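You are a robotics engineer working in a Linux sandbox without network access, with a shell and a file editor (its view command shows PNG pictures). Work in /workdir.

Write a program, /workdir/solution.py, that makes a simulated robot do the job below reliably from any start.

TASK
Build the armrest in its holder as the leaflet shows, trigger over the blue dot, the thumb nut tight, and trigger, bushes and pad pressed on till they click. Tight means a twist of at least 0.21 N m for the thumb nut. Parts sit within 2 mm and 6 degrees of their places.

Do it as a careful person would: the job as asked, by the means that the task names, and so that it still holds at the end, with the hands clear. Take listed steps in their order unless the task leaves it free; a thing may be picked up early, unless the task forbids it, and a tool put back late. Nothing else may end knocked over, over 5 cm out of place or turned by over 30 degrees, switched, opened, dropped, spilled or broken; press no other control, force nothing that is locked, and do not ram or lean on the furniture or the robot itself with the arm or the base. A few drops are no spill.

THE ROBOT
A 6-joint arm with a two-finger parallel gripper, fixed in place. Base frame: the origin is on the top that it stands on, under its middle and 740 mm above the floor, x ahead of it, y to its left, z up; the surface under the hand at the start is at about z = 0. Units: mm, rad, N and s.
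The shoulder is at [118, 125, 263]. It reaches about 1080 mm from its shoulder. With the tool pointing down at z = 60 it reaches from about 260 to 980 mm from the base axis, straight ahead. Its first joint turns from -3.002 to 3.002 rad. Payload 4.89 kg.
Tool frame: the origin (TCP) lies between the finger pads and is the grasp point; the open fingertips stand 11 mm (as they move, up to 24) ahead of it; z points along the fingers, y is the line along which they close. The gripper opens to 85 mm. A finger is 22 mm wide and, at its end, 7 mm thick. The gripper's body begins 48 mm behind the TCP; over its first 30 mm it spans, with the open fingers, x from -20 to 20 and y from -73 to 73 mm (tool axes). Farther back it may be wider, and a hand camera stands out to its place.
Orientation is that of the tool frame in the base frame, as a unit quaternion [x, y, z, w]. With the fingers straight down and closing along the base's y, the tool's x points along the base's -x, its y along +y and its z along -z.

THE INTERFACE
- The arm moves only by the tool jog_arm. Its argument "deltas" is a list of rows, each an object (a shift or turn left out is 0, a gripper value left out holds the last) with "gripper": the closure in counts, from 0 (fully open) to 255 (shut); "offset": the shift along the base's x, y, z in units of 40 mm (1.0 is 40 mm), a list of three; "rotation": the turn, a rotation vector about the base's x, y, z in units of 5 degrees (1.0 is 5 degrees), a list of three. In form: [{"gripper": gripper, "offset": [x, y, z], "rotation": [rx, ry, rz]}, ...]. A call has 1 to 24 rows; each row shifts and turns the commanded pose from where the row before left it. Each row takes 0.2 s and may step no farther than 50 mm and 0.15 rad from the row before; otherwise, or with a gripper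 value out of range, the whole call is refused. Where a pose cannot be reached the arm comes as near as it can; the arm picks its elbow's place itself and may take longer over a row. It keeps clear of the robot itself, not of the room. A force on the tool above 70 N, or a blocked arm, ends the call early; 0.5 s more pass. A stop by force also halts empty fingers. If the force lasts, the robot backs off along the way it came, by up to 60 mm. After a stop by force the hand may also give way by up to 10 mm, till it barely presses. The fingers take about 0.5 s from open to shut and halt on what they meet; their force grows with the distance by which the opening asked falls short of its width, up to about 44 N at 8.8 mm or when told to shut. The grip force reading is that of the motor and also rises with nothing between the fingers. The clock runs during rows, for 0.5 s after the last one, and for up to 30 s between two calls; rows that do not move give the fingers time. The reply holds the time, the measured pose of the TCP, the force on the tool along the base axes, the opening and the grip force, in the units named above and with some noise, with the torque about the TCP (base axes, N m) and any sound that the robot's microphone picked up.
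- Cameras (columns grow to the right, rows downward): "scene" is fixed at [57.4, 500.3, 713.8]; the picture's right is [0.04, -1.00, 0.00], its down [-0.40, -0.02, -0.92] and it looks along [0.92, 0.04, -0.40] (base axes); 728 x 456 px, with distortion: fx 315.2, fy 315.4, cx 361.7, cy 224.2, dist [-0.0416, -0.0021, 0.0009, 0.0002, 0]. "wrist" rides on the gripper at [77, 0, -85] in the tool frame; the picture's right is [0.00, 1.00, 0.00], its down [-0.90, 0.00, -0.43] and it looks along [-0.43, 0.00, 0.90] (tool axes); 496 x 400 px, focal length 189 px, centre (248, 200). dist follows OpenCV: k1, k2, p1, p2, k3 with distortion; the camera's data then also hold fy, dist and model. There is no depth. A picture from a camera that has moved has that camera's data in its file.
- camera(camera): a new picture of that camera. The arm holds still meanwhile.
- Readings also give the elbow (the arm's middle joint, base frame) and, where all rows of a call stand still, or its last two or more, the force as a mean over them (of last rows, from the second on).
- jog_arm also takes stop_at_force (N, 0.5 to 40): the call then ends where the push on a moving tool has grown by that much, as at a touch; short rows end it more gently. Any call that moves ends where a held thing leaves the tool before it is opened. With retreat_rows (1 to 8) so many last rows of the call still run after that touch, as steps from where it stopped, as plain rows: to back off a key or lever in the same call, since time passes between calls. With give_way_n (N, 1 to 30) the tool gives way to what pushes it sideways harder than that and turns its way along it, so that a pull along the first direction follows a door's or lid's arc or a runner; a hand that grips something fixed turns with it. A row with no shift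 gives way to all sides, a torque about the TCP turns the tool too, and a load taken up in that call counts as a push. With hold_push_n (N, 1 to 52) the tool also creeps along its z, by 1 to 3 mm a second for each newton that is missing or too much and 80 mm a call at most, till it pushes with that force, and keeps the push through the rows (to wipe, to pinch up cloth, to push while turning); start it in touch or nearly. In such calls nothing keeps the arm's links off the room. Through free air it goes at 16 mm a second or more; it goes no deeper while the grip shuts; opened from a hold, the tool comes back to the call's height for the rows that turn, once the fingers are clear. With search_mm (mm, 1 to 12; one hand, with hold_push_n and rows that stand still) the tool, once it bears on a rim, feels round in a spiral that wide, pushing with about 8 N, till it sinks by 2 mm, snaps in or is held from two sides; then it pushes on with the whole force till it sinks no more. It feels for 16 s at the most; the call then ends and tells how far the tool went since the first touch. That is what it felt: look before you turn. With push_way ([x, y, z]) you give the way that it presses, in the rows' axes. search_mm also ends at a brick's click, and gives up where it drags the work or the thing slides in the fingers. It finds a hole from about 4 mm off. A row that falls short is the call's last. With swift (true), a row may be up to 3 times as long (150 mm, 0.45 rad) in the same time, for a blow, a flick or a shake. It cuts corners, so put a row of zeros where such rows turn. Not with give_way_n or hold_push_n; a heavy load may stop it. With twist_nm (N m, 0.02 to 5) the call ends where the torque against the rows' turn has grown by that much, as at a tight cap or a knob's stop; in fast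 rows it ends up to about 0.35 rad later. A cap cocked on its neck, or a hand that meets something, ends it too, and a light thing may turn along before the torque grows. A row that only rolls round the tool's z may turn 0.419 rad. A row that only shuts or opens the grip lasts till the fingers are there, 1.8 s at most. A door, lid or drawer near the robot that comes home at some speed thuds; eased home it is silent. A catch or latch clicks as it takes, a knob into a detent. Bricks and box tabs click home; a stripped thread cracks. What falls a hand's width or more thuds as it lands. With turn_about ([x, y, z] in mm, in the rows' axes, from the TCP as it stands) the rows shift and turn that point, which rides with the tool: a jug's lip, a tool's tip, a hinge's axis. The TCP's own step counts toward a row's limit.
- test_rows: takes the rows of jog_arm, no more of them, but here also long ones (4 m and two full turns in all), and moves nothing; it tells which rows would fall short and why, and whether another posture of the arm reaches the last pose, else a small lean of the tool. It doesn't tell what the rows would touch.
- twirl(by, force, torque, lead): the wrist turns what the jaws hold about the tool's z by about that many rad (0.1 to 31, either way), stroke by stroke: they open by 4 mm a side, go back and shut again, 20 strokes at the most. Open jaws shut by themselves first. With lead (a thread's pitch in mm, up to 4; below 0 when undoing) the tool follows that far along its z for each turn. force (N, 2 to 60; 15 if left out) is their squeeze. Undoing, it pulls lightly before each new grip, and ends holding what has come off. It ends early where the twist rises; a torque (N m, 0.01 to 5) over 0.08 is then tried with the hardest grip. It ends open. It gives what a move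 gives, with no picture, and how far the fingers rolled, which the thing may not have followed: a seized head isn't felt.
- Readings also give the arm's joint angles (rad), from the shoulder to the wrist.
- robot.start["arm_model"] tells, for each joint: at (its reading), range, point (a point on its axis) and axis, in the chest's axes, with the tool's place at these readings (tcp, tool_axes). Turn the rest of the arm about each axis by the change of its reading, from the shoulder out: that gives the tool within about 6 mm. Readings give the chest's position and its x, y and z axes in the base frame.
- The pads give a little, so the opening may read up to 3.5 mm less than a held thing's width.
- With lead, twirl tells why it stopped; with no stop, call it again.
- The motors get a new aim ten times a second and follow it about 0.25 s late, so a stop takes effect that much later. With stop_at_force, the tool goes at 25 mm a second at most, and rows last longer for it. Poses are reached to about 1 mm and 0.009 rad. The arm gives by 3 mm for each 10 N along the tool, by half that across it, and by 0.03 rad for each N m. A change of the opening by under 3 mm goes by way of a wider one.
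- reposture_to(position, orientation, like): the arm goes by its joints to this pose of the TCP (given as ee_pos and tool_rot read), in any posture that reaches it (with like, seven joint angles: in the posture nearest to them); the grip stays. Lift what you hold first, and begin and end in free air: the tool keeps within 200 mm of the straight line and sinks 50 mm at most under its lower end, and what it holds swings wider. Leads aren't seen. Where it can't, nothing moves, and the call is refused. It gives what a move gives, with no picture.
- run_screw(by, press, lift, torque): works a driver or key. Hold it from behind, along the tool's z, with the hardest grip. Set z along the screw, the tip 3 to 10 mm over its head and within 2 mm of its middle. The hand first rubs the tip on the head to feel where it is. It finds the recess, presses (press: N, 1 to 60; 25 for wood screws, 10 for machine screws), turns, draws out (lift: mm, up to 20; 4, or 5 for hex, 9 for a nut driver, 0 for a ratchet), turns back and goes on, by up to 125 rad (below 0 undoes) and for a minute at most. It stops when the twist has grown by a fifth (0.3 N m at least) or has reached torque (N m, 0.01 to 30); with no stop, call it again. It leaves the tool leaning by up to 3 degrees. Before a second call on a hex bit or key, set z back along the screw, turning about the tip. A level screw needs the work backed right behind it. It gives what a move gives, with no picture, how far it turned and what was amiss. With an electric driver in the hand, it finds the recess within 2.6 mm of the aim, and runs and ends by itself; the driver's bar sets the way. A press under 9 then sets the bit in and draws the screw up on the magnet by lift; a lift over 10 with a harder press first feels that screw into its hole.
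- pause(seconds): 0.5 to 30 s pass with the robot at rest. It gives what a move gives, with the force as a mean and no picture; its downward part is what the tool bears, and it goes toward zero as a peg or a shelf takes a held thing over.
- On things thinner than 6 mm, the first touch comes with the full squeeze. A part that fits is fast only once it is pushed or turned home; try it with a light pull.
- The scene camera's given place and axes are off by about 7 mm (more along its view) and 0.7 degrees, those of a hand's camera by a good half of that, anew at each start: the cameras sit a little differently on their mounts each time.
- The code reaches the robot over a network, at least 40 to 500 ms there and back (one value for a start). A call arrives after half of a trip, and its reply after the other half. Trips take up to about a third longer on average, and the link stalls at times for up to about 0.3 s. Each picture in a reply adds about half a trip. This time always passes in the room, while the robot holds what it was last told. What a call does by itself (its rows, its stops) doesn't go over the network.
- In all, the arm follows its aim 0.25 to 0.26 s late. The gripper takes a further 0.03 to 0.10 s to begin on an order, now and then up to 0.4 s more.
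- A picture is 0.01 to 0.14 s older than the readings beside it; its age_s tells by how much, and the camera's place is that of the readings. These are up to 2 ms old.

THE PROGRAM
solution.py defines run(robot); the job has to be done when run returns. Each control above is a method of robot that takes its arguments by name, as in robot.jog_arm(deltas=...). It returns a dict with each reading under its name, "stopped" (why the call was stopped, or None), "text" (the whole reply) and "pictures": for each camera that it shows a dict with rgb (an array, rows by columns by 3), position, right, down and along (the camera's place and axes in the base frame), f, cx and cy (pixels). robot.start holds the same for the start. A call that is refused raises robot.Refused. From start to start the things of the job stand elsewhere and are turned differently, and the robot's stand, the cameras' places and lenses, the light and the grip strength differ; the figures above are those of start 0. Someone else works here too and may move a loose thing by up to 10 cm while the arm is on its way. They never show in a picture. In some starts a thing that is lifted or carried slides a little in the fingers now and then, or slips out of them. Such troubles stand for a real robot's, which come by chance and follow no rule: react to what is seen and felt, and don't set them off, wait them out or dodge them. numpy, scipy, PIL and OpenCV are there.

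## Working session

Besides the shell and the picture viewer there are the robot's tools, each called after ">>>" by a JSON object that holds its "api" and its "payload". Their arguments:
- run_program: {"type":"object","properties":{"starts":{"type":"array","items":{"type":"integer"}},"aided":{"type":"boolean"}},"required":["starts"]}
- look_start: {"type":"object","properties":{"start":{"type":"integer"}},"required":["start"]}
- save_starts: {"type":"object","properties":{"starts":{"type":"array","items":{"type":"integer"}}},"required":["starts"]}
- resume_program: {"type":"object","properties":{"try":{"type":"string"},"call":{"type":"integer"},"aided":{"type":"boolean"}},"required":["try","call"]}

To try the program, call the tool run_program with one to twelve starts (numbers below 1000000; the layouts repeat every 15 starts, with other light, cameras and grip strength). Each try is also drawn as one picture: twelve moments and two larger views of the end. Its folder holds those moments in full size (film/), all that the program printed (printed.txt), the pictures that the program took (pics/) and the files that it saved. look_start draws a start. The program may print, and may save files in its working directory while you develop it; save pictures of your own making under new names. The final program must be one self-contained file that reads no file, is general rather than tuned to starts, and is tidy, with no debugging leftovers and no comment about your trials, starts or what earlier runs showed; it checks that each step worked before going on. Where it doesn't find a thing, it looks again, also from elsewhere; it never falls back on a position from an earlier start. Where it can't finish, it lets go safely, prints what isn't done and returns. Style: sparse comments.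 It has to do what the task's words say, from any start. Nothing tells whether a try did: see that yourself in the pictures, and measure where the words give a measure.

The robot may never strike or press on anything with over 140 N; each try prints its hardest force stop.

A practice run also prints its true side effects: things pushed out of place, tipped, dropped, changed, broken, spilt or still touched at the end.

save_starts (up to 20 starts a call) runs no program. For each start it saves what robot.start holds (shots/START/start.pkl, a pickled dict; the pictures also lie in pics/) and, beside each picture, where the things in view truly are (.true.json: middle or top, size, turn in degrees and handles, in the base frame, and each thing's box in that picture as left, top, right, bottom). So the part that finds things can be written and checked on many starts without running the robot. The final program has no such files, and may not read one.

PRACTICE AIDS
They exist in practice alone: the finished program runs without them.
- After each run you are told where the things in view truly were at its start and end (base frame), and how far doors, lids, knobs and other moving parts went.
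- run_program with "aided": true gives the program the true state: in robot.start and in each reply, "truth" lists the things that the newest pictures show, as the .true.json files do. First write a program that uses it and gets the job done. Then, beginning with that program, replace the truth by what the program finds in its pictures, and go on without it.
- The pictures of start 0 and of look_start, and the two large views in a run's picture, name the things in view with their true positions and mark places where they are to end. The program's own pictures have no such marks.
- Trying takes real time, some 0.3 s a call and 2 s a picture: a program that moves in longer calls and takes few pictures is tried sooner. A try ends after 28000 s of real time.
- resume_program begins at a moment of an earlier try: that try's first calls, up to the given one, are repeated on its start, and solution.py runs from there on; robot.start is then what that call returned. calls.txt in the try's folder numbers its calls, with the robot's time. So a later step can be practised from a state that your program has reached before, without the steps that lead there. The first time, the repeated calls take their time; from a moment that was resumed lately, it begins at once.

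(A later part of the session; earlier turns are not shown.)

View /workdir/v/a.png

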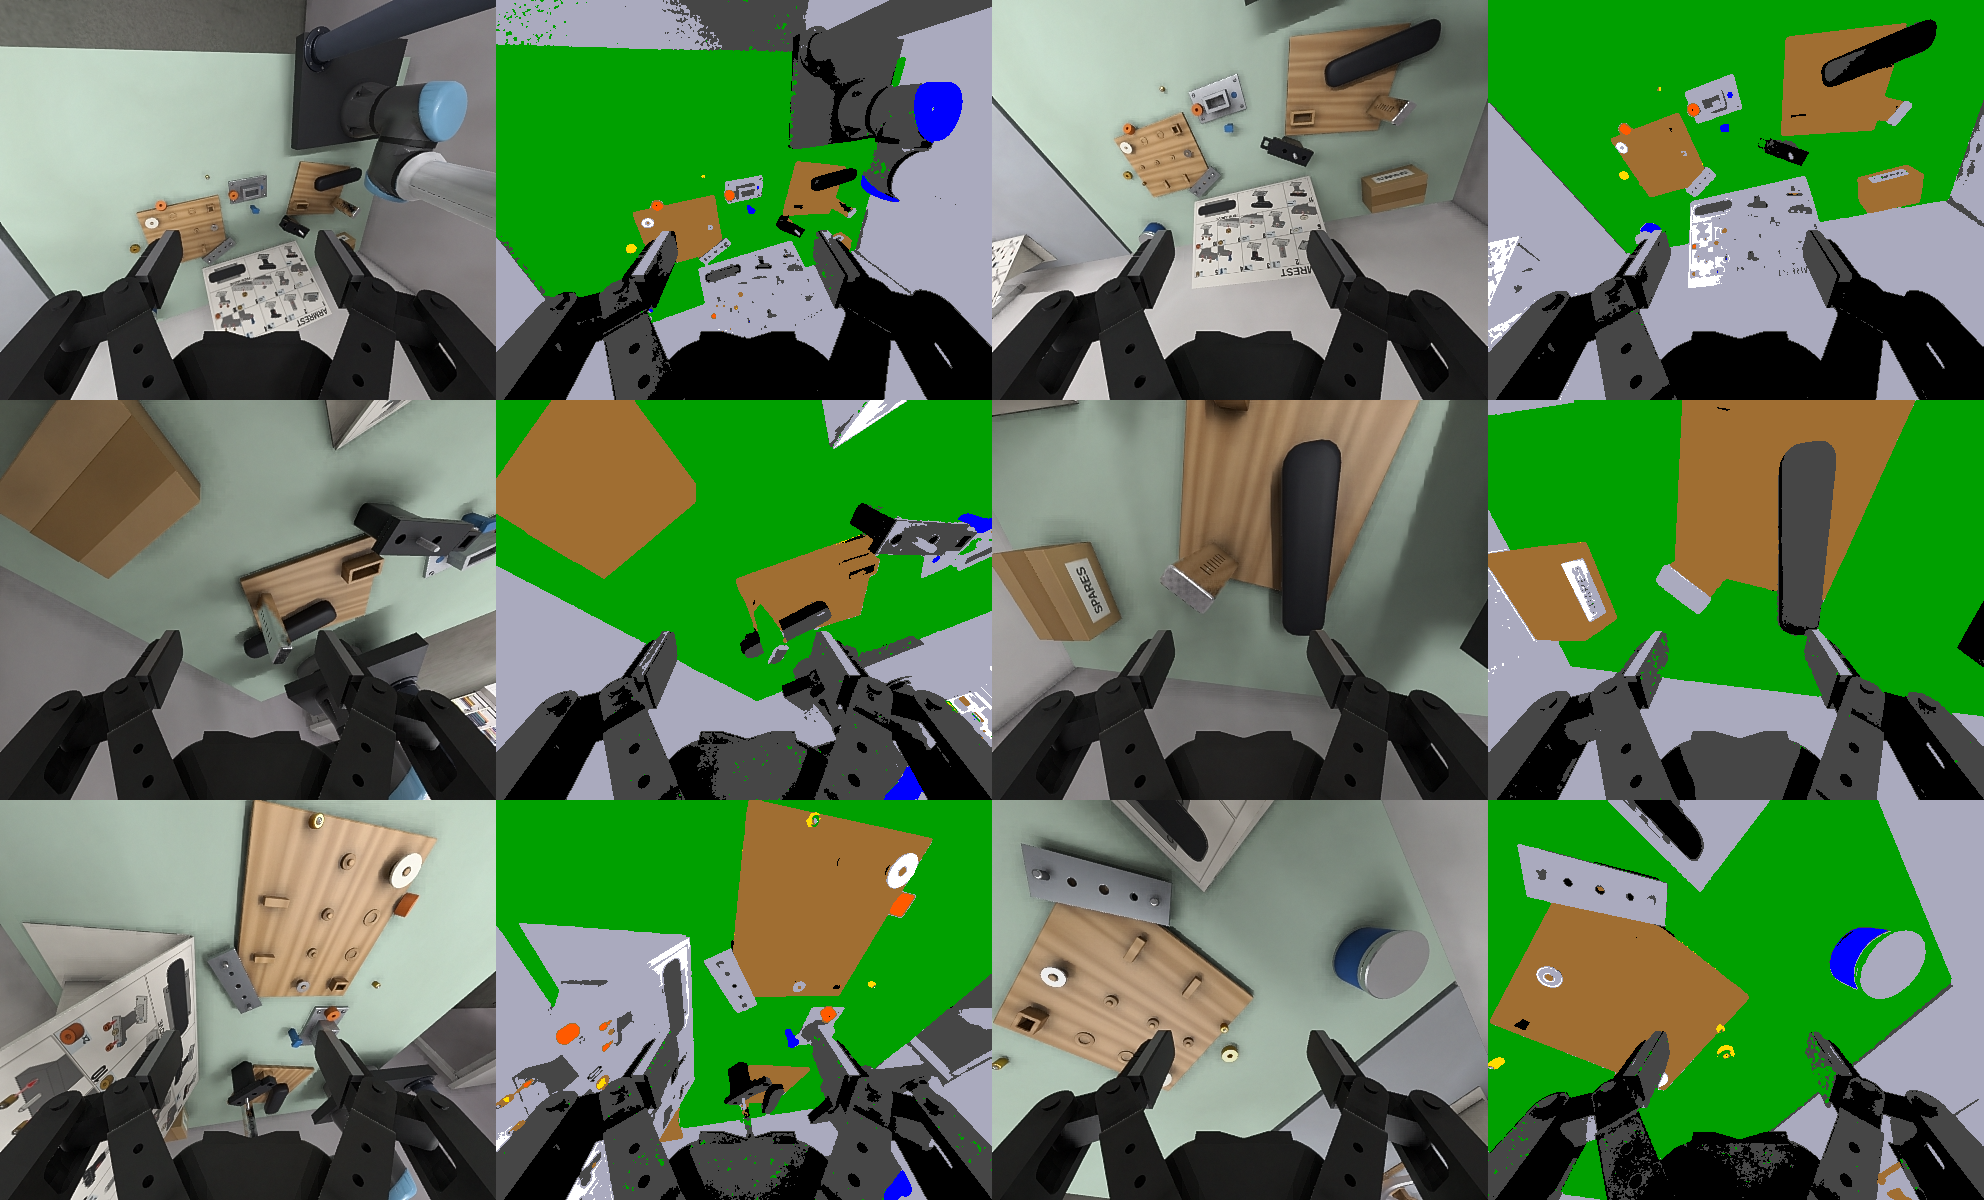

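```bash
cd /workdir && wc -l src/*.py && cat src/a_geometry.py src/b_parts.py
```

```text
   194 src/a_geometry.py
   198 src/b_parts.py
   227 src/c_arm.py
   258 src/d_vision.py
   279 src/e_find.py
   251 src/f_plan.py
   284 src/g_grips.py
   351 src/h_worker.py
   268 src/i_job.py
  2310 total
"""Builds the armrest in its holder, from parts that lie about on the table.

The hand camera finds each part by its colour and fits a model of it to the edges in several
pictures. Grips and paths are planned against those models, and each part is felt into its place.
Units are mm, rad and N. A pose is a 4 x 4 matrix.
"""
import collections
import contextlib
import copy
import functools
import itertools

import cv2
import numpy as np
from scipy import ndimage
from scipy.spatial import ConvexHull
from scipy.spatial.transform import Rotation

cv2.setNumThreads(1)
X, Y, Z = np.eye(3)
DEG = np.pi / 180
HALF_TURN = np.diag([-1.0, -1.0, 1.0, 1.0])


# ---------------------------------------------------------------- geometry

def norm(v):
    return np.linalg.norm(v, axis=-1)


def unit(v):
    v = np.asarray(v, float)
    return v / (norm(v)[..., None] + 1e-12)


def turn(vector):
    return cv2.Rodrigues(np.asarray(vector, float).reshape(3, 1))[0]


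def turn_of(R):
    return Rotation.from_matrix(R).as_rotvec()


def turn_between(a, b):
    axis = np.cross(a, b)
    if norm(axis) < 1e-9:
        axis = 1e-9 * unit(np.cross(a, [0.3, 0.5, 0.8]))
    return turn(unit(axis * 1e9) * np.arctan2(norm(axis), np.dot(a, b)))


def angle_between(a, b):
    return np.arccos(np.clip(np.sum(unit(a) * unit(b), -1), -1, 1))


def pose(p=(0, 0, 0), R=None):
    T = np.eye(4)
    T[:3, 3] = p
    if R is not None:
        T[:3, :3] = R
    return T


def inverse(T):
    return pose(-T[:3, 3] @ T[:3, :3], T[:3, :3].T)


def apply(T, points):
    return np.asarray(points, float) @ T[:3, :3].T + T[:3, 3]


def shifted(T, offset):
    return pose(offset) @ T


def turned(T, vector, centre):
    R = turn(vector)
    return pose(centre + R @ (T[:3, 3] - centre), R @ T[:3, :3])


def circle(radius, x=0.0, y=0.0, count=24):
    a = (np.arange(count) + 0.5) * 2 * np.pi / count
    return np.stack([x + radius * np.cos(a), y + radius * np.sin(a)], 1)


def rectangle(length, width, x=0.0, y=0.0, radius=0.0):
    steps = np.linspace(0, np.pi / 2, 4 if radius < 10 else 6) if radius else [0.0]
    return np.array([[x + sx * (length / 2 - radius) + radius * np.cos(a + k * np.pi / 2),
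                      y + sy * (width / 2 - radius) + radius * np.sin(a + k * np.pi / 2)]
                     for k, (sx, sy) in enumerate([(1, 1), (-1, 1), (-1, -1), (1, -1)]) for a in steps])


def at_height(outline, z):
    return np.column_stack([outline, np.full(len(outline), float(z))])


class Solid:
    """A convex body."""

    def __init__(self, corners, colour=None):
        self.corners = np.asarray(corners, float)
        self.colour = colour
        self.hull = ConvexHull(self.corners)
        equations = self.hull.equations
        self.planes = equations[np.unique(np.round(equations, 4) + 0.0, axis=0, return_index=True)[1]]
        self.middle = (self.corners.min(0) + self.corners.max(0)) / 2
        self.radius = norm(self.corners - self.middle).max()

    def edges(self):
        normals, found = self.hull.equations[:, :3], {}
        for i, (triangle, others) in enumerate(zip(self.hull.simplices, self.hull.neighbors)):
            for k, j in enumerate(others):
                if i < j and normals[i] @ normals[j] < 0.99999:
                    found[tuple(sorted(np.delete(triangle, k)))] = normals[i], normals[j]
        return [(self.corners[a], self.corners[b], *found[a, b]) for a, b in sorted(found)]

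    def distance(self, points):
        return (points @ self.planes[:, :3].T + self.planes[:, 3]).max(-1)

    def hides(self, points, eye):
        """Whether the body stands between the eye and each point."""
        start = points @ self.planes[:, :3].T + self.planes[:, 3] + 0.15
        rate = (eye - points) @ self.planes[:, :3].T
        t = -start / np.where(np.abs(rate) < 1e-9, 1e-9, rate)
        enter = np.where(rate <= -1e-9, t, 0).max(1)
        leave = np.where(rate > -1e-9, t, 1).min(1)
        return leave > np.maximum(enter, 0) + 1e-4


def prism(outline, bottom, top, colour=None):
    return Solid(np.vstack([at_height(outline, bottom), at_height(outline, top)]), colour)


def loft(levels, colour=None):
    return Solid(np.vstack([at_height(outline, z) for outline, z in levels]), colour)


def mark(outline, z, up=1):
    """A closed line on a level face, such as the rim of a hole."""
    return at_height(outline, z), Z * up


class Shape:
    """Convex bodies and marks, with points along all edges that may show in a picture."""

    def __init__(self, solids, marks=(), spacing=3.0):
        self.solids = solids
        self.corners = np.vstack([s.corners for s in solids])
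        self.low, self.high = self.corners.min(0), self.corners.max(0)
        self.middle = (self.low + self.high) / 2
        self.radius = norm(self.corners - self.middle).max()
        edges = [edge for s in solids for edge in s.edges()]
        for line, normal in marks:
            ends = zip(line, np.roll(line, -1, 0)) if len(line) > 2 else [line]
            edges += [(a, b, normal, normal) for a, b in ends]
        rows = []
        for a, b, n1, n2 in edges:
            count = max(1, int(round(norm(b - a) / spacing)))
            weight = min(1.0, norm(b - a) / count / spacing)
            rows += [[*(a + (b - a) * (i + 0.5) / count), *unit(b - a), *n1, *n2, weight] for i in range(count)]
        rows = np.array(rows)
        p, n1, n2 = rows[:, :3], rows[:, 6:9], rows[:, 9:12]
        square = np.abs(np.sum(n1 * n2, 1)) < 0.1
        seam = square & ~self.contains(p + 0.1 * (n1 + n2)) & (
            self.contains(p + 0.1 * (n1 - n2)) | self.contains(p + 0.1 * (n2 - n1)))
        self.keep = ~seam
        rows = rows[self.keep]
        self.points, self.tangents, self.n1, self.n2 = (rows[:, i:i + 3] for i in (0, 3, 6, 9))
        self.weights = rows[:, 12]
        cosine = np.sum(self.n1 * self.n2, 1)
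        self.sharp = (cosine < 0.8) | (cosine > 0.99999)

    def distance(self, points):
        return np.min([s.distance(points) for s in self.solids], 0)

    def contains(self, points):
        return self.distance(points) < 0

    def hides(self, points, eye):
        hidden = np.zeros(len(points), bool)
        rays = points - eye
        for s in self.solids:
            t = np.clip(rays @ (s.middle - eye) / np.sum(rays * rays, 1), 0, 1)
            near = ~hidden & (norm(eye + t[:, None] * rays - s.middle) < s.radius)
            if near.any():
                hidden[near] = s.hides(points[near], eye)
        return hidden

    def visible_edges(self, eye):
        """Indices of the edge points that the eye sees, and whether each is on an outline."""
        rays = eye - self.points
        front1, front2 = np.sum(rays * self.n1, 1) > 0, np.sum(rays * self.n2, 1) > 0
        index = np.flatnonzero((front1 != front2) | (self.sharp & front1))
        index = index[~self.hides(self.points[index], eye)]
        return index, (front1 != front2)[index]


# ---------------------------------------------------------------- the things of the job
# A part's frame has its origin under its middle and z up, as it is built in. The holder's x
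# points at the blue dot and the sleeve's x at the trigger's window.

BOARD_TOP = 12.0
PEG_TOP = 24.0
HOLDER_PLATE_TOP = 8.0
SOCKET_TOP = 40.0
HEAD_TOP = 87.0
STUD_TOP = 112.0
WINDOW_X, PLUNGER_X, PIN_X, DOT_X = 80.0, 28.0, 50.0, 47.0


def block(x0, x1, y0, y1, z0, z1, colour=None):
    return prism(rectangle(x1 - x0, y1 - y0, (x0 + x1) / 2, (y0 + y1) / 2), z0, z1, colour)


def peg(radius, x, y, z0, z1, colour=None):
    return prism(circle(radius, x, y, 12), z0, z1, colour)


def disc(radius, height, bore, colour):
    rims = [mark(circle(bore, count=16), height), mark(circle(bore, count=16), 0, -1)]
    return Shape([prism(circle(radius, count=28), 0.2, height - 0.1, colour)], rims, 2.0)


def column_shape():
    body, end = rectangle(45.6, 20.8, radius=3), rectangle(42.6, 17.8, radius=1.5)
    notches = [(np.array([[-6, 10.4 * side, z + rim], [6, 10.4 * side, z + rim]]), Y * side)
               for side in (-1, 1) for z in range(30, 91, 10) for rim in (-1.2, 1.2)]
    return Shape([loft([(end, 0), (body, 1.5), (body, 118.5), (end, 120)], "steel")], notches)


def sleeve_shape():
    bars = [(68, 73.6, -14, 14), (86.4, 92, -14, 14), (73.6, 86.4, -14, -8.35), (73.6, 86.4, 8.35, 14)]
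    solids = [prism(rectangle(57.4, 33.3, radius=4), 0, 72, "black"),
              block(-44.8, 68, -21.8, 21.8, 72, HEAD_TOP, "black"),
              peg(4, 0, 0, HEAD_TOP, STUD_TOP - 0.7, "steel")]
    solids += [block(*bar, 72, HEAD_TOP, "black") for bar in bars]
    return Shape(solids, [mark(circle(6.25, x), HEAD_TOP) for x in (-PLUNGER_X, PLUNGER_X)])


def trigger_shape():
    return Shape([prism(rectangle(11.6, 15.5), 0.3, 35, "blue"),
                  prism(rectangle(17.7, 23.5, radius=2.5), 35, 42.7, "blue")], spacing=2.0)


def plunger_shape():
    ball = loft([(circle(3.3, count=10), 12), (circle(2.3, count=10), 14), (circle(0.8, count=10), 15)], "steel")
    return Shape([prism(circle(5.9, count=20), 0.3, 12, "brass"), ball], spacing=1.5)


def plate_shape():
    holes = [mark(circle(r, x, count=14), z, up) for r, x in [(3.95, -PLUNGER_X), (4.55, 0), (3.95, PLUNGER_X)]
             for z, up in [(7, 1), (0.2, -1)]]
    pins = [peg(4, x, 0, 7, 17.6, "steel") for x in (-PIN_X, PIN_X)]
    return Shape([block(-65, 65, -22, 22, 0.2, 7, "steel")] + pins, holes)


def pad_shape():
    steps = np.linspace(0, np.pi / 2, 4)
    levels = [(3 - 3 * np.sin(a), 3 - 3 * np.cos(a)) for a in steps]
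    levels += [(10 - 10 * np.cos(a), 19 + 10 * np.sin(a)) for a in steps]
    body = loft([(rectangle(220 - 2 * i, 56 - 2 * i, radius=21 - i), z) for i, z in levels], "black")
    return Shape([body], [mark(rectangle(130, 30), 0, -1)], 5.0)


def holder_shape():
    solids = [block(-69.7, 69.7, -41.9, 41.9, 0.3, HOLDER_PLATE_TOP, "steel"),
              prism(rectangle(64.3, 39.3, radius=1.5), HOLDER_PLATE_TOP, SOCKET_TOP, "steel")]
    solids += [peg(4.9, x, y, HOLDER_PLATE_TOP, 10.3, "steel") for x in (-59, 59) for y in (-31.5, 31.5)]
    marks = [mark(circle(8, DOT_X), HOLDER_PLATE_TOP), mark(rectangle(49.5, 24.5), SOCKET_TOP)]
    return Shape(solids, marks, 4.0)


def parts_board_shape():
    solids = [block(-125, 125, -115, 115, 0.7, 11.5, "wood"), block(-101.5, -78.5, -93.5, -66.5, 11.5, 28, "wood")]
    for x, y, radius, shoulder, top in [(-90, -5, 7, 24, 28), (-30, -5, 8, 18, 23), (30, -5, 8, 18, 27),
                                        (90, -5, 8, 18, 27), (90, -80, 9.5, 24, 29)]:
        solids += [peg(radius, x, y, 11.5, shoulder, "wood"), peg(3.4, x, y, shoulder, top, "wood")]
    for side in (-1, 1):
        solids += [peg(12, 30 * side, -80, 11.5, 15, "wood"),
                   block(40 * side - 5, 40 * side + 5, 60, 100, 11.5, 24, "wood")]
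    return Shape(solids, spacing=6.0)


def sleeve_board_shape():
    return Shape([block(-125, 125, -110, 110, 0.7, 11.5, "wood"), block(56, 114, 43.5, 76.5, 11.5, 37, "wood")],
                 [mark(rectangle(48, 23, 85, 60), 37)], 6.0)


def leaflet_shape():
    return Shape([Solid([[x, y, z] for x in (-210, 210) for y, z in [(-96, 0), (56, 265), (60, 263), (96, 0)]],
                        "paper")], spacing=12.0)


def rest_poses(shape, symmetry, reversible):
    """The ways in which a shape can lie on the table, the upright one first."""
    volumes = [solid.hull.volume for solid in shape.solids]
    centre = np.average([solid.middle for solid in shape.solids], 0, volumes)
    hull, found = Solid(shape.corners), {}
    for plane in sorted(hull.planes, key=lambda plane: (round(plane[2], 3), -abs(plane[:2]).max())):
        down, height = plane[:3], -(centre @ plane[:3] + plane[3])
        R = turn_between(down, -Z)
        foot = (hull.corners[np.abs(hull.corners @ down + plane[3]) < 0.05] - centre) @ R.T
        if -ConvexHull(foot[:, :2]).equations[:, 2].max() > 0.1 * height:
            x, y, z = np.round(down, 1)
            key = {0: (), 1: (x, y), 2: (abs(x), abs(y))}[symmetry] + (abs(z) if reversible else z,)
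            found.setdefault(key, pose(height * Z - R @ centre, R))
    return list(found.values())


class Kind:
    """A sort of thing. Its symmetry is 1, 2 (a half turn about z) or 0 (round)."""

    def __init__(self, name, shape, symmetry, count=1, reversible=False, tumbles=True):
        self.name, self.shape, self.symmetry = name, shape, symmetry
        self.count, self.reversible = count, reversible
        self.colour = shape.solids[0].colour
        self.rests = rest_poses(shape, symmetry, reversible) if tumbles else [pose(-shape.middle * [1, 1, 0])]
        turns = np.linspace(0, 2 * np.pi, symmetry or 24, endpoint=False)
        flips = [turned(np.eye(4), X * np.pi * k, shape.middle) for k in range(1 + reversible)]
        self.twins = np.array([pose(R=turn(Z * a)) @ flip for flip in flips for a in turns])


COLUMN = Kind("column", column_shape(), 2, reversible=True)
SLEEVE = Kind("sleeve", sleeve_shape(), 1)
TRIGGER = Kind("trigger", trigger_shape(), 2)
PLUNGER = Kind("ball plunger", plunger_shape(), 0, count=2)
RING = Kind("glide ring", disc(17.9, 4, 4.6, "white"), 0, reversible=True)
PLATE = Kind("swivel plate", plate_shape(), 2)
WASHER = Kind("washer", disc(11.8, 2.5, 4.8, "steel"), 0, reversible=True)
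NUT = Kind("thumb nut", disc(14, 12, 4.6, "brass"), 0, reversible=True)
BUSH = Kind("pad bush", disc(14.9, 16, 4.4, "orange"), 0, count=2, reversible=True)
PAD = Kind("arm pad", pad_shape(), 2)
PAD.rests[-1][2, 3] -= 2.5  # on its back it sinks into its soft top
PARTS = [COLUMN, SLEEVE, TRIGGER, PLUNGER, RING, PLATE, WASHER, NUT, BUSH, PAD]
SLABS = [PLATE, PAD]

HOLDER = Kind("holder", holder_shape(), 1, tumbles=False)
PARTS_BOARD = Kind("parts board", parts_board_shape(), 1, tumbles=False)
SLEEVE_BOARD = Kind("sleeve board", sleeve_board_shape(), 1, tumbles=False)
BOARDS = [PARTS_BOARD, SLEEVE_BOARD]
LEAFLET = Kind("leaflet", leaflet_shape(), 1, tumbles=False)
TIN = Kind("grease tin", Shape([prism(circle(44), 0, 72, "tin")], spacing=6.0), 0, tumbles=False)
CARTON = Kind("carton", Shape([block(-70, 70, -50, 50, 0, 70, "wood")], spacing=6.0), 2, tumbles=False)
STRAYS = [TIN, CARTON]
BYSTANDERS = [LEAFLET] + STRAYS
STAND = Kind("robot stand", Shape([block(-108, 165, -221, 128, 62, 101, "black"), peg(32, -75, -172, 101, 1200)],
                                  spacing=100.0), 1, tumbles=False)


class Thing:
    def __init__(self, kind, T):
        self.kind, self.shape, self.pose = kind, kind.shape, T
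        self.built_in, self.moves, self.grips_tried = False, 0, []

    @property
    def middle(self):
        return apply(self.pose, self.shape.middle)

    @property
    def up(self):
        return self.pose[:3, 2]

    @property
    def corners(self):
        return apply(self.pose, self.shape.corners)

    def distance(self, points, within=25.0):
        """Distance of each point from the thing; exact only up to the given range."""
        result = np.full(len(points), float(within))
        local = apply(inverse(self.pose), points)
        near = np.flatnonzero(((local > self.shape.low - within) & (local < self.shape.high + within)).all(1))
        local = local[near]
        for solid in self.shape.solids if len(near) else []:
            close = norm(local - solid.middle) < solid.radius + within
            if close.any():
                result[near[close]] = np.minimum(result[near[close]], solid.distance(local[close]))
        return result

    def span(self, places):
        """The thing's lowest and highest z over each place; the wrong way round where it is not there."""
        low, high = np.full(len(places), np.inf), np.full(len(places), -np.inf)
        for solid in self.shape.solids:
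            normals = solid.planes[:, :3] @ self.pose[:3, :3].T
            rise = np.where(np.abs(normals[:, 2]) < 1e-6, 1e-6, normals[:, 2])
            z = (normals @ self.pose[:3, 3] - solid.planes[:, 3] - places[:, :2] @ normals[:, :2].T) / rise
            bottom, top = z[:, rise < 0].max(1), z[:, rise > 0].min(1)
            hit = top > bottom
            low[hit], high[hit] = np.minimum(low, bottom)[hit], np.maximum(high, top)[hit]
        return low, high

    def hides(self, points, eye):
        back = inverse(self.pose)
        return self.shape.hides(apply(back, points), apply(back, eye))
```

```bash
cd /workdir && cat src/c_arm.py src/d_vision.py
```

```text
# ---------------------------------------------------------------- the arm and its hand

SHOULDER = np.array([60.0, 0.0, 263.0])
UPPER_ARM, FOREARM, SIDE_STEP, WRIST_LINK, HAND_LENGTH = 425.0, 392.0, 134.0, 100.0, 242.0
JOINT_LOW = np.array([-2.3, -1.2, 0.13, -0.9, 0.35, -2.95])
JOINT_HIGH = np.array([2.3, 1.9, 2.84, 4.4, 2.79, 2.95])
DOWN = np.diag([-1.0, 1.0, -1.0])
CAMERA_MOUNT = pose([77, 0, -85], turn(Z * 90 * DEG) @ turn(-X * 25.5 * DEG))
OPENINGS = ([0, 60, 120, 170, 200, 215, 235, 255], [85.0, 65.2, 45.0, 27.9, 18.0, 13.1, 6.2, 0.0])
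WIDE = 85.0


def spin(axis, angles):
    """Rotation matrices about one base axis, for an array of angles."""
    i, j = (axis + 1) % 3, (axis + 2) % 3
    R = np.zeros(np.shape(angles) + (3, 3))
    R[..., axis, axis] = 1
    R[..., i, i] = R[..., j, j] = np.cos(angles)
    R[..., j, i] = np.sin(angles)
    R[..., i, j] = -np.sin(angles)
    return R


def joints_for(T):
    """Joint angles for one or many tool poses, elbow up; NaN where out of reach."""
    R = T[..., :3, :3]
    w = T[..., :3, 3] - HAND_LENGTH * R[..., 2] - SHOULDER
    with np.errstate(invalid="ignore"):
        reach = np.sqrt(w[..., 0] ** 2 + w[..., 1] ** 2 - SIDE_STEP ** 2)
        pan = np.arctan2(w[..., 1], w[..., 0]) - np.arctan2(SIDE_STEP, reach)
        M = spin(2, -pan) @ R
        sway = np.arcsin(np.clip(-M[..., 1, 2], -1, 1))
        pitch = np.arctan2(-M[..., 0, 2], -M[..., 2, 2])
        N = np.swapaxes(spin(1, pitch) @ spin(0, -sway) @ DOWN, -1, -2) @ M
        u, v = reach - WRIST_LINK * np.cos(pitch), w[..., 2] + WRIST_LINK * np.sin(pitch)
        elbow = np.arccos((u * u + v * v - UPPER_ARM ** 2 - FOREARM ** 2) / (2 * UPPER_ARM * FOREARM))
    lift = np.arctan2(u, v) - np.arctan2(FOREARM * np.sin(elbow), UPPER_ARM + FOREARM * np.cos(elbow))
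    return np.stack([pan, lift, elbow, lift + elbow - pitch, sway + np.pi / 2,
                     np.arctan2(N[..., 1, 0], N[..., 0, 0])], -1)


def allowed(q):
    pitch = q[..., 1] + q[..., 2] - q[..., 3]
    return ((q > JOINT_LOW) & (q < JOINT_HIGH)).all(-1) & (pitch > -1.6) & (pitch < 1.0)


def arm_chain(q):
    """The tool pose and the elbow, forearm end, wrist corner and wrist centre, for joint angles."""
    pan, lift, bend, wrist, sway, roll = np.moveaxis(q, -1, 0)
    pitch, zero = lift + bend - wrist, np.zeros_like(pan)
    elbow = UPPER_ARM * np.stack([np.sin(lift), zero, np.cos(lift)], -1)
    end = elbow + FOREARM * np.stack([np.sin(lift + bend), zero, np.cos(lift + bend)], -1)
    corner = end + SIDE_STEP * Y
    centre = corner + WRIST_LINK * np.stack([np.cos(pitch), zero, -np.sin(pitch)], -1)
    base = spin(2, pan)
    places = np.stack([elbow, end, corner, centre], -2) @ np.swapaxes(base, -1, -2) + SHOULDER
    T = np.zeros(pan.shape + (4, 4))
    T[..., :3, :3] = base @ spin(1, pitch) @ spin(0, np.pi / 2 - sway) @ DOWN @ spin(2, roll)
    T[..., :3, 3] = places[..., 3, :] + HAND_LENGTH * T[..., :3, 2]
    T[..., 3, 3] = 1
    return T, places


def arm_balls(q):
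    """Balls that cover the forearm and the wrist."""
    elbow, end, corner, centre = np.moveaxis(arm_chain(q)[1], -2, 0)
    centres = [elbow + (end - elbow) * t for t in np.linspace(0, 1, 9)]
    centres += [end + (corner - end) * t for t in (-0.15, 0.35, 0.7, 1.0)]
    centres += [corner + (centre - corner) * t for t in (-0.2, 0.5)] + [elbow + corner - end]
    return np.stack(centres, -2), np.array([66] + [50] * 8 + [52, 48, 48, 52] + [50, 48, 70], float)


def fingertip(width):
    """How far the fingertips stand ahead of the TCP."""
    return np.sqrt(57.5 ** 2 - (width / 2 - 5.7) ** 2) - 33.4


def finger_joints(width):
    """The inner knuckle, the outer knuckle and the driver's end of one finger, as (y, z)."""
    tip = fingertip(width)
    swing = np.arctan2(tip + 33.4, width / 2 - 5.7) - np.arctan2(44, 37)
    driver = [30.6 + 31.5 * np.cos(swing) + 3.7 * np.sin(swing), -83.5 + 31.5 * np.sin(swing) - 3.7 * np.cos(swing)]
    return np.array([[width / 2 + 7.5, tip - 44.5], [width / 2 + 25.5, tip - 51], driver])


@functools.lru_cache(64)
def hand_balls(width):
    """Balls that cover the hand, in the tool frame, and a flag for those of the pads."""
    half, tip = width / 2, fingertip(width)
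    inner, outer, driver = finger_joints(width)
    pad = [(x, half + y, tip, 0) for x in (-11, -5.5, 0, 5.5, 11) for y in (0, 7.5)]
    pad += [(x, half + 3.75, tip - z, 3.75) for x in (-7.4, -2.5, 2.5, 7.4) for z in (3.75, 9, 15, 21, 27, 34)]
    finger = [(x, half + y, tip - z, 4) for x in (-3.7, 3.7) for y, z in [(7.5, 8), (9, 15), (10, 23), (10.5, 32)]]
    for t in np.linspace(0, 1, 5):
        finger += [(x * (8 + 4.5 * min(1, 3 * t)), *(inner + t * ([13.2, -77.5] - inner)), 7) for x in (-1, 0, 1)]
        finger += [(x, *(outer + t * (driver - outer)), 7.5) for x in (-6.5, 6.5)]
    finger += [(0, *((inner + outer) / 2), 8), (0, *((driver + [30.6, -83.5]) / 2), 12)]
    body = [(x, y, -57, 9) for x in (-8, 8) for y in (-12, 0, 12)] + [(0, y, -76, 24) for y in (-14, 14)]
    body += [(0, 0, z, 41) for z in (-112, -135)] + [(0, 0, z, 44) for z in (-165, -195, -225, -255)]
    body += [(83, 0, -95, 27), (55, 0, -112, 11)] + [(-41, y, z, 17) for y in (-14, 14) for z in (-86, -112)]
    one_side = np.array(pad + finger)
    balls = np.vstack([one_side, one_side * [1, -1, 1, 1], body])
    is_pad = np.arange(len(one_side)) < len(pad)
    return balls[:, :3], balls[:, 3], np.concatenate([is_pad, is_pad, np.zeros(len(body), bool)])


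def hand_outlines(width):
    """Corner sets of the convex pieces of the hand that its camera sees."""
    half, tip = width / 2, fingertip(width)
    inner, outer, driver = finger_joints(width)

    def link(ends):
        return np.array([[s * x, y, z] for (cy, cz), x in ends for y, z in circle(6, cy, cz, 8) for s in (-1, 1)])

    pieces = [np.array(list(itertools.product((-11, 11), (half, half + 7.5), (tip - 37.5, tip)))),
              np.array([[x, half + y, tip - z] for x in (-7.5, 7.5) for y, z in [(7, 2), (11, 2), (15, 25), (7, 42)]]),
              link([(inner, 14), (inner + 0.25 * ([13.2, -77.5] - inner), 19.5), ((13.2, -77.5), 19.5)]),
              link([(outer, 13.5), (driver, 13.5)]), link([(inner, 8), (outer, 8), (driver, 8)])]
    body = np.array([[12, -18, -48], [12, 18, -48], [12, -32, -62], [12, 32, -62], [30, -35, -85], [30, 35, -85]])
    return pieces + [p * [1, -1, 1] for p in pieces] + [body]


def counts_for(width):
    return int(round(np.interp(width, OPENINGS[1][::-1], OPENINGS[0][::-1])))


class Setback(Exception):
    """A step did not go as planned."""


class Arm:
    """Moves the robot and keeps its newest readings, in the frame of the hand camera's data."""

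    def __init__(self, robot):
        self.robot = robot
        self.counts = 0
        self.offsets = []
        self.offset = np.zeros(3)
        self.clicks = 0
        self.note(robot.start)

    def note(self, reply):
        self.reply = reply
        self.tool = pose(reply["ee_pos"] + self.offset, Rotation.from_quat(reply["tool_rot"]).as_matrix())
        self.force, self.torque = np.array(reply.get("mean force", reply["ft_force"])), np.array(reply["torque"])
        self.width = reply["width"]
        self.stopped = reply["stopped"] or ("out of reach" if "out of reach" in reply["text"] else None)

    def call(self, control, **arguments):
        try:
            reply = getattr(self.robot, control)(**arguments)
        except self.robot.Refused as refusal:
            raise Setback(f"{control} was refused: {refusal}") from refusal
        heard = reply["text"].partition("heard:")[2].partition("\n")[0]
        self.clicks += heard.count("snap") + heard.count("click")
        return reply

    @property
    def place(self):
        return self.tool[:3, 3]

    @property
    def joints(self):
        return joints_for(self.tool)

    def picture(self):
        picture = self.call("camera", camera="wrist")["pictures"]["wrist"]
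        stated = np.array(picture["position"]) - self.tool[:3, :3] @ CAMERA_MOUNT[:3, 3]
        self.offsets.append(stated - self.reply["ee_pos"])
        self.offset = np.median(self.offsets, 0)
        self.tool[:3, 3] = self.reply["ee_pos"] + self.offset
        return picture

    def row(self, shift=(0, 0, 0), rotation=(0, 0, 0)):
        return {"gripper": self.counts, "offset": [float(v) / 40 for v in shift],
                "rotation": [float(v) / (5 * DEG) for v in rotation]}

    def rows_through(self, poses, step=45.0, angle=0.14):
        rows = []
        for a, b in zip([self.tool] + list(poses), poses):
            shift, rotation = b[:3, 3] - a[:3, 3], turn_of(b[:3, :3] @ a[:3, :3].T)
            count = int(np.ceil(max(norm(shift) / step, norm(rotation) / angle, 1e-3)))
            rows += [self.row(shift / count, rotation / count)] * count
        return rows

    def run(self, rows, **options):
        """Runs the rows and tells whether all of them ran."""
        for i in range(0, len(rows), 24):
            self.note(self.call("jog_arm", deltas=rows[i:i + 24], **options))
            if self.stopped:
                return False
        return True

    def move(self, goal, step=45.0, rest=0, **options):
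        return self.run(self.rows_through([goal], step) + [self.row()] * rest, **options)

    def shift(self, offset, step=45.0, rest=0, **options):
        return self.move(shifted(self.tool, offset), step, rest, **options)

    def rest(self, rows=3, **options):
        return self.run([self.row()] * rows, **options)

    def settle(self, goal):
        """Creeps up to a pose. Each move ends a little at random, so later steps are damped more."""
        for gain in (1.0, 0.5, 0.35):
            shift, rotation = goal[:3, 3] - self.place, turn_of(goal[:3, :3] @ self.tool[:3, :3].T)
            gain = 1.0 if norm(shift) > 2.5 else gain
            self.run([self.row(gain * shift, gain * rotation)] + [self.row()] * (gain == 1))

    def relax(self):
        """Gives way till nothing presses on the tool."""
        for _ in range(3):
            push = np.where(np.abs(self.force) > [1.5, 1.5, 2.5], self.force, 0) * [0.15, 0.15, 0.33]
            push[2] = max(push[2], 0)
            if not push.any():
                break
            self.run([self.row(push), self.row(), self.row()])

    def twirl(self, **options):
        self.note(self.call("twirl", **options))
        self.counts = counts_for(self.width)

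    def open_to(self, width):
        self.counts = counts_for(width)
        self.rest(1)


# ---------------------------------------------------------------- pictures and edge fitting

COLOURS = ["table", "wood", "brass", "orange", "blue", "black", "dark", "steel", "white"]


class Lens:
    """What has been learnt about the hand camera: its true place on the mount, and its colours."""

    def __init__(self):
        self.correction = np.eye(4)
        self.table_tint = None


def relative_tints(rgb, free, lens):
    """Greenness, warmth and brightness of each pixel on a log scale, less those of the green table."""
    red, green, blue = np.moveaxis(np.log(rgb + 4), -1, 0)
    tints = np.stack([green - (red + blue) / 2, red - blue, (red + green + blue) / 3], -1)
    some = tints[::2, ::2][free[::2, ::2]]
    some = some[(some[:, 0] > 0.075) & (np.abs(some[:, 1]) < 0.3) & (some[:, 2] > 4.2)]
    tint = lens.table_tint
    if tint is None:
        counts, greens, warms = np.histogram2d(some[:, 0], some[:, 1], (20, 30), [(0.07, 0.27), (-0.3, 0.3)])
        i, j = np.unravel_index(ndimage.gaussian_filter(counts, 1).argmax(), counts.shape)
        tint = np.array([greens[i] + 0.005, warms[j] + 0.01, 5.1])
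    alike = some[(np.abs(some[:, :2] - tint[:2]) < [0.03, 0.07]).all(1)]
    if len(alike) > 1500:
        tint = lens.table_tint = np.append(np.median(alike[:, :2], 0), np.percentile(alike[:, 2], 65))
    return (tints - tint).astype(np.float32)


def colours_of(tints):
    """Each pixel's index in COLOURS."""
    green, warm, bright = np.moveaxis(tints, -1, 0)
    yellow = green - 0.2 * warm
    tests = {"blue": (warm < -0.3) & (bright > -1.6), "black": bright < -1.6,
             "brass": (warm > 0.15) & (green > 0.02) & (yellow > -0.085), "orange": (warm > 0.6) & (yellow < -0.225),
             "wood": warm > 0.24, "dark": (bright < -0.75) & (green < -0.04), "table": green > -0.04,
             "white": (bright > 0.1) & (warm > 0.035), "steel": True}
    return np.select(list(tests.values()), [COLOURS.index(name) for name in tests]).astype(np.uint8)


def is_table(tints):
    green, warm, bright = np.moveaxis(tints, -1, 0)
    return (np.abs(green) < 0.04) & (np.abs(warm) < 0.11) & (bright > -0.7) & (bright < 0.45)


class View:
    def __init__(self, picture, lens, width):
        self.rgb, self.f, self.lens = picture["rgb"], picture["f"], lens
        self.centre = np.array([picture["cx"], picture["cy"]]) - 0.5
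        self.size = np.array(self.rgb.shape[1::-1])
        axes = np.column_stack([picture["right"], picture["down"], picture["along"]])
        self.stated = pose(picture["position"], Rotation.from_matrix(axes).as_matrix())
        self.distortion = picture.get("dist")
        self.smooth = cv2.GaussianBlur(self.rgb.astype(np.float32), (0, 0), 0.6)
        self.hand = np.zeros(self.rgb.shape[:2], np.uint8)
        if width is not None:
            self.cover_hand(width)
        tints = relative_tints(self.smooth, self.hand == 0, lens)
        self.colours, self.green, self.dim = colours_of(tints), is_table(tints), tints[..., 2] < -0.6

    @property
    def camera(self):
        return self.stated @ self.lens.correction

    @property
    def eye(self):
        return self.camera[:3, 3]

    @property
    def tool(self):
        return self.stated @ inverse(CAMERA_MOUNT)

    def cover_hand(self, width):
        for corners in hand_outlines(width):
            pixels = np.clip(self.project(apply(self.tool, corners)), -2000, 2000)
            cv2.fillConvexPoly(self.hand, cv2.convexHull(np.round(pixels).astype(np.int32)), 1)
        calibrated = self.lens.correction[:3, 3].any()
        self.hand = cv2.dilate(self.hand, np.ones((5, 5) if calibrated else (21, 21), np.uint8))

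    def project(self, points):
        local = apply(inverse(self.camera), points)
        flat = np.where(local[..., 2:] > 5, local[..., :2] / np.maximum(local[..., 2:], 5), 50.0)
        if self.distortion is not None:
            r2 = np.minimum(np.sum(flat * flat, -1, keepdims=True), 3)
            flat = flat * (1 + self.distortion[0] * r2 + self.distortion[1] * r2 * r2)
        return self.centre + self.f * flat

    def shows(self, pixels, margin=3):
        inside = ((pixels > margin) & (pixels < self.size - 1 - margin)).all(-1)
        at = np.where(inside[..., None], pixels + 0.5, 0).astype(int)
        return inside & (self.hand[at[..., 1], at[..., 0]] == 0)


def sample(image, pixels):
    grid = pixels.reshape(-1, pixels.shape[-2], 2).astype(np.float32)
    values = cv2.remap(image, grid, None, cv2.INTER_LINEAR, borderMode=cv2.BORDER_REPLICATE)
    return values.reshape(pixels.shape[:-1] + image.shape[2:])


def in_front(thing, view, others):
    """Those of the other things that may hide some of this one."""
    eye, ray = view.eye, thing.middle - view.eye
    found = []
    for other in others:
        t = np.clip((other.middle - eye) @ ray / (ray @ ray), 0, 1)
        if other is not thing and norm(eye + t * ray - other.middle) < other.shape.radius + thing.shape.radius:
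            found.append(other)
    return found


def edge_points(thing, view, others):
    """The thing's edge points that the picture should show: index, place and whether on an outline."""
    eye = view.eye
    index, outline = thing.shape.visible_edges(apply(inverse(thing.pose), eye))
    points = apply(thing.pose, thing.shape.points[index])
    seen = view.shows(view.project(points))
    for other in in_front(thing, view, others) if seen.any() else []:
        seen[seen] = ~other.hides(points[seen], eye)
    return index[seen], points[seen], outline[seen]


def find_edges(thing, view, points, index, reach):
    """Looks across each model edge for an edge in the picture: its place, normal and strength."""
    pixels = view.project(points)
    along = unit(view.project(points + 0.5 * thing.shape.tangents[index] @ thing.pose[:3, :3].T) - pixels)
    across = along[:, ::-1] * [1, -1]
    steps = np.arange(-reach - 1, reach + 1.01, 0.5)
    line = pixels[:, None] + steps[:, None] * across[:, None]
    profile = sum(sample(view.smooth, line + k * along[:, None]) for k in (-1, 0, 1)) / 3
    slope = norm(profile[:, 2:] - profile[:, :-2]) / np.sqrt(profile.mean((1, 2)) + 10)[:, None]
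    before, middle, after, steps = slope[:, :-2], slope[:, 1:-1], slope[:, 2:], steps[2:-2]
    merit = np.minimum(middle, 2.5) * np.exp(-0.5 * (steps / (0.6 * reach)) ** 2)
    merit *= (middle >= after) & (middle > before)
    best = np.arange(len(pixels)), merit.argmax(1)
    a, b, c = before[best], middle[best], after[best]
    offset = steps[best[1]] + np.clip(0.25 * (a - c) / np.minimum(a - 2 * b + c, -1e-6), -0.25, 0.25)
    return pixels + offset[:, None] * across, across, np.clip(b / 1.3 - 0.2, 0, 1) * (merit[best] > 0)


class Match:
    """Edges of one thing as found in one picture."""

    def __init__(self, thing, view, others, reach):
        self.thing, self.view = thing, view
        self.index, points, self.outline = edge_points(thing, view, others)
        self.count = len(points)
        if self.count:
            self.pixels, self.normals, self.strength = find_edges(thing, view, points, self.index, reach)
            self.share = thing.shape.weights[self.index]

    def misfit(self):
        """Pixel errors, and their slopes by a move of the thing and by one of the camera."""
        points, camera = apply(self.thing.pose, self.thing.shape.points[self.index]), self.view.camera
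        local = apply(inverse(camera), points)
        errors = np.sum((self.pixels - self.view.project(points)) * self.normals, 1)
        depth = np.maximum(local[:, 2:], 5)
        pull = np.column_stack([self.normals, -np.sum(self.normals * local[:, :2] / depth, 1)]) * self.view.f / depth
        world = pull @ camera[:3, :3].T
        return (errors, np.hstack([world, np.cross(points - self.thing.middle, world)]),
                -np.hstack([pull, np.cross(local, pull)]))


def stiffness(shifts, turns, axes=np.eye(3)):
    """How firmly a fit keeps to its first guess, from spreads in mm and degrees about these axes."""
    K = np.zeros((6, 6))
    K[:3, :3] = axes @ np.diag(1 / np.square(shifts)) @ axes.T
    K[3:, 3:] = axes @ np.diag(1 / np.square(np.array(turns) * DEG)) @ axes.T
    return K


FREE = stiffness([10, 10, 10], [15, 15, 15])
UNTILTED = stiffness([10, 10, 10], [0.01, 0.01, 15])
LEVEL = stiffness([10, 10, 0.01], [0.01, 0.01, 15])
FLOORS = np.array([0, HOLDER_PLATE_TOP, BOARD_TOP, PEG_TOP])


def fit(things, views, reaches, prior=FREE, others=(), lens=None):
    """Moves the things till their edges lie on those of the pictures; given a lens, the camera too."""
    first = [(thing.middle, thing.pose[:3, :3]) for thing in things]
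    size = 6 * len(things) + 6
    for reach in reaches:
        matches = [[Match(thing, view, others, reach) for view in views] for thing in things]
        for _ in range(2):
            H, g = np.zeros((size, size)), np.zeros(size)
            H[-6:, -6:] = stiffness([2, 2, 2], [0.3, 0.3, 0.3]) * (1 if lens else 1e12)
            for i, thing in enumerate(things):
                own = np.r_[6 * i:6 * i + 6]
                both = np.r_[own, size - 6:size]
                H[np.ix_(own, own)] += prior
                g[own] -= prior @ np.r_[thing.middle - first[i][0], turn_of(thing.pose[:3, :3] @ first[i][1].T)]
                for match in (m for m in matches[i] if m.count):
                    errors, by_thing, by_camera = match.misfit()
                    J = np.hstack([by_thing, by_camera])
                    weights = match.strength * match.share / (1 + (errors / (0.25 * reach)) ** 2)
                    H[np.ix_(both, both)] += J.T @ (J * weights[:, None])
                    g[both] += J.T @ (errors * weights)
            step = np.linalg.solve(H, g).reshape(-1, 6)
            for thing, change in zip(things, step):
                thing.pose = shifted(turned(thing.pose, change[3:], thing.middle), change[:3])
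            if lens:
                lens.correction = lens.correction @ pose(step[-1, :3], turn(step[-1, 3:]))


def edge_tally(thing, views, others):
    """How many of the thing's edge points the pictures bear out, and how many they should show."""
    found = total = 0.0
    for match in (Match(thing, view, others, 2.5) for view in views):
        if match.count:
            found += np.sum(match.share * match.strength * np.exp(-0.5 * (match.misfit()[0] / 0.7) ** 2))
            total += match.share.sum()
    return found, total


def edge_support(thing, views, others):
    found, total = edge_tally(thing, views, others)
    return found / (total + 8)


def likeliest(thing, poses, views, others):
    """Gives the thing that one of the poses which accounts for the most edges."""
    surplus = []
    for thing.pose in poses:
        found, total = edge_tally(thing, views, others)
        surplus.append(found - 0.3 * total)
    thing.pose = poses[np.argmax(surplus)]


def laid_flat(kind, T):
    """The nearest pose in which a thing could lie on a level floor, and the height of that floor."""
    twin, rest = max(itertools.product(kind.twins, kind.rests),
                     key=lambda pair: round((T @ pair[0])[2, :3] @ pair[1][2, :3], 6))
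    T = T @ twin
    if kind.symmetry == 0 and abs(rest[2, 2]) < 0.99:
        T = T @ pose(R=turn(Z * (np.arctan2(T[2, 1], T[2, 0]) - np.arctan2(rest[2, 1], rest[2, 0]))))
    T = turned(T, turn_of(turn_between(T[:3, :3] @ rest[2, :3], Z)), apply(T, kind.shape.middle))
    return T, T[2, 3] - rest[2, 3]


def fit_lying(thing, views, reaches, others, doubt=0.04):
    """Fits a loose thing and returns the support. It is taken to lie flat unless a tilt fits clearly better."""
    first, kind = thing.pose, thing.kind
    fit([thing], views, reaches, FREE, others)
    found = [(edge_support(thing, views, others) - doubt, thing.pose)]
    for T in (thing.pose, first):
        thing.pose = laid_flat(kind, T)[0]
        fit([thing], views, reaches[-3:], UNTILTED, others)
        gaps = FLOORS - laid_flat(kind, thing.pose)[1]
        if np.abs(gaps).min() < 3:
            thing.pose = shifted(thing.pose, Z * gaps[np.abs(gaps).argmin()])
            fit([thing], views, reaches[-1:], LEVEL, others)
        found.append((edge_support(thing, views, others), thing.pose))
        if found[-1][0] > max(0.5, found[0][0]):
            break
    support, thing.pose = max(found, key=lambda entry: entry[0])
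    return support
```

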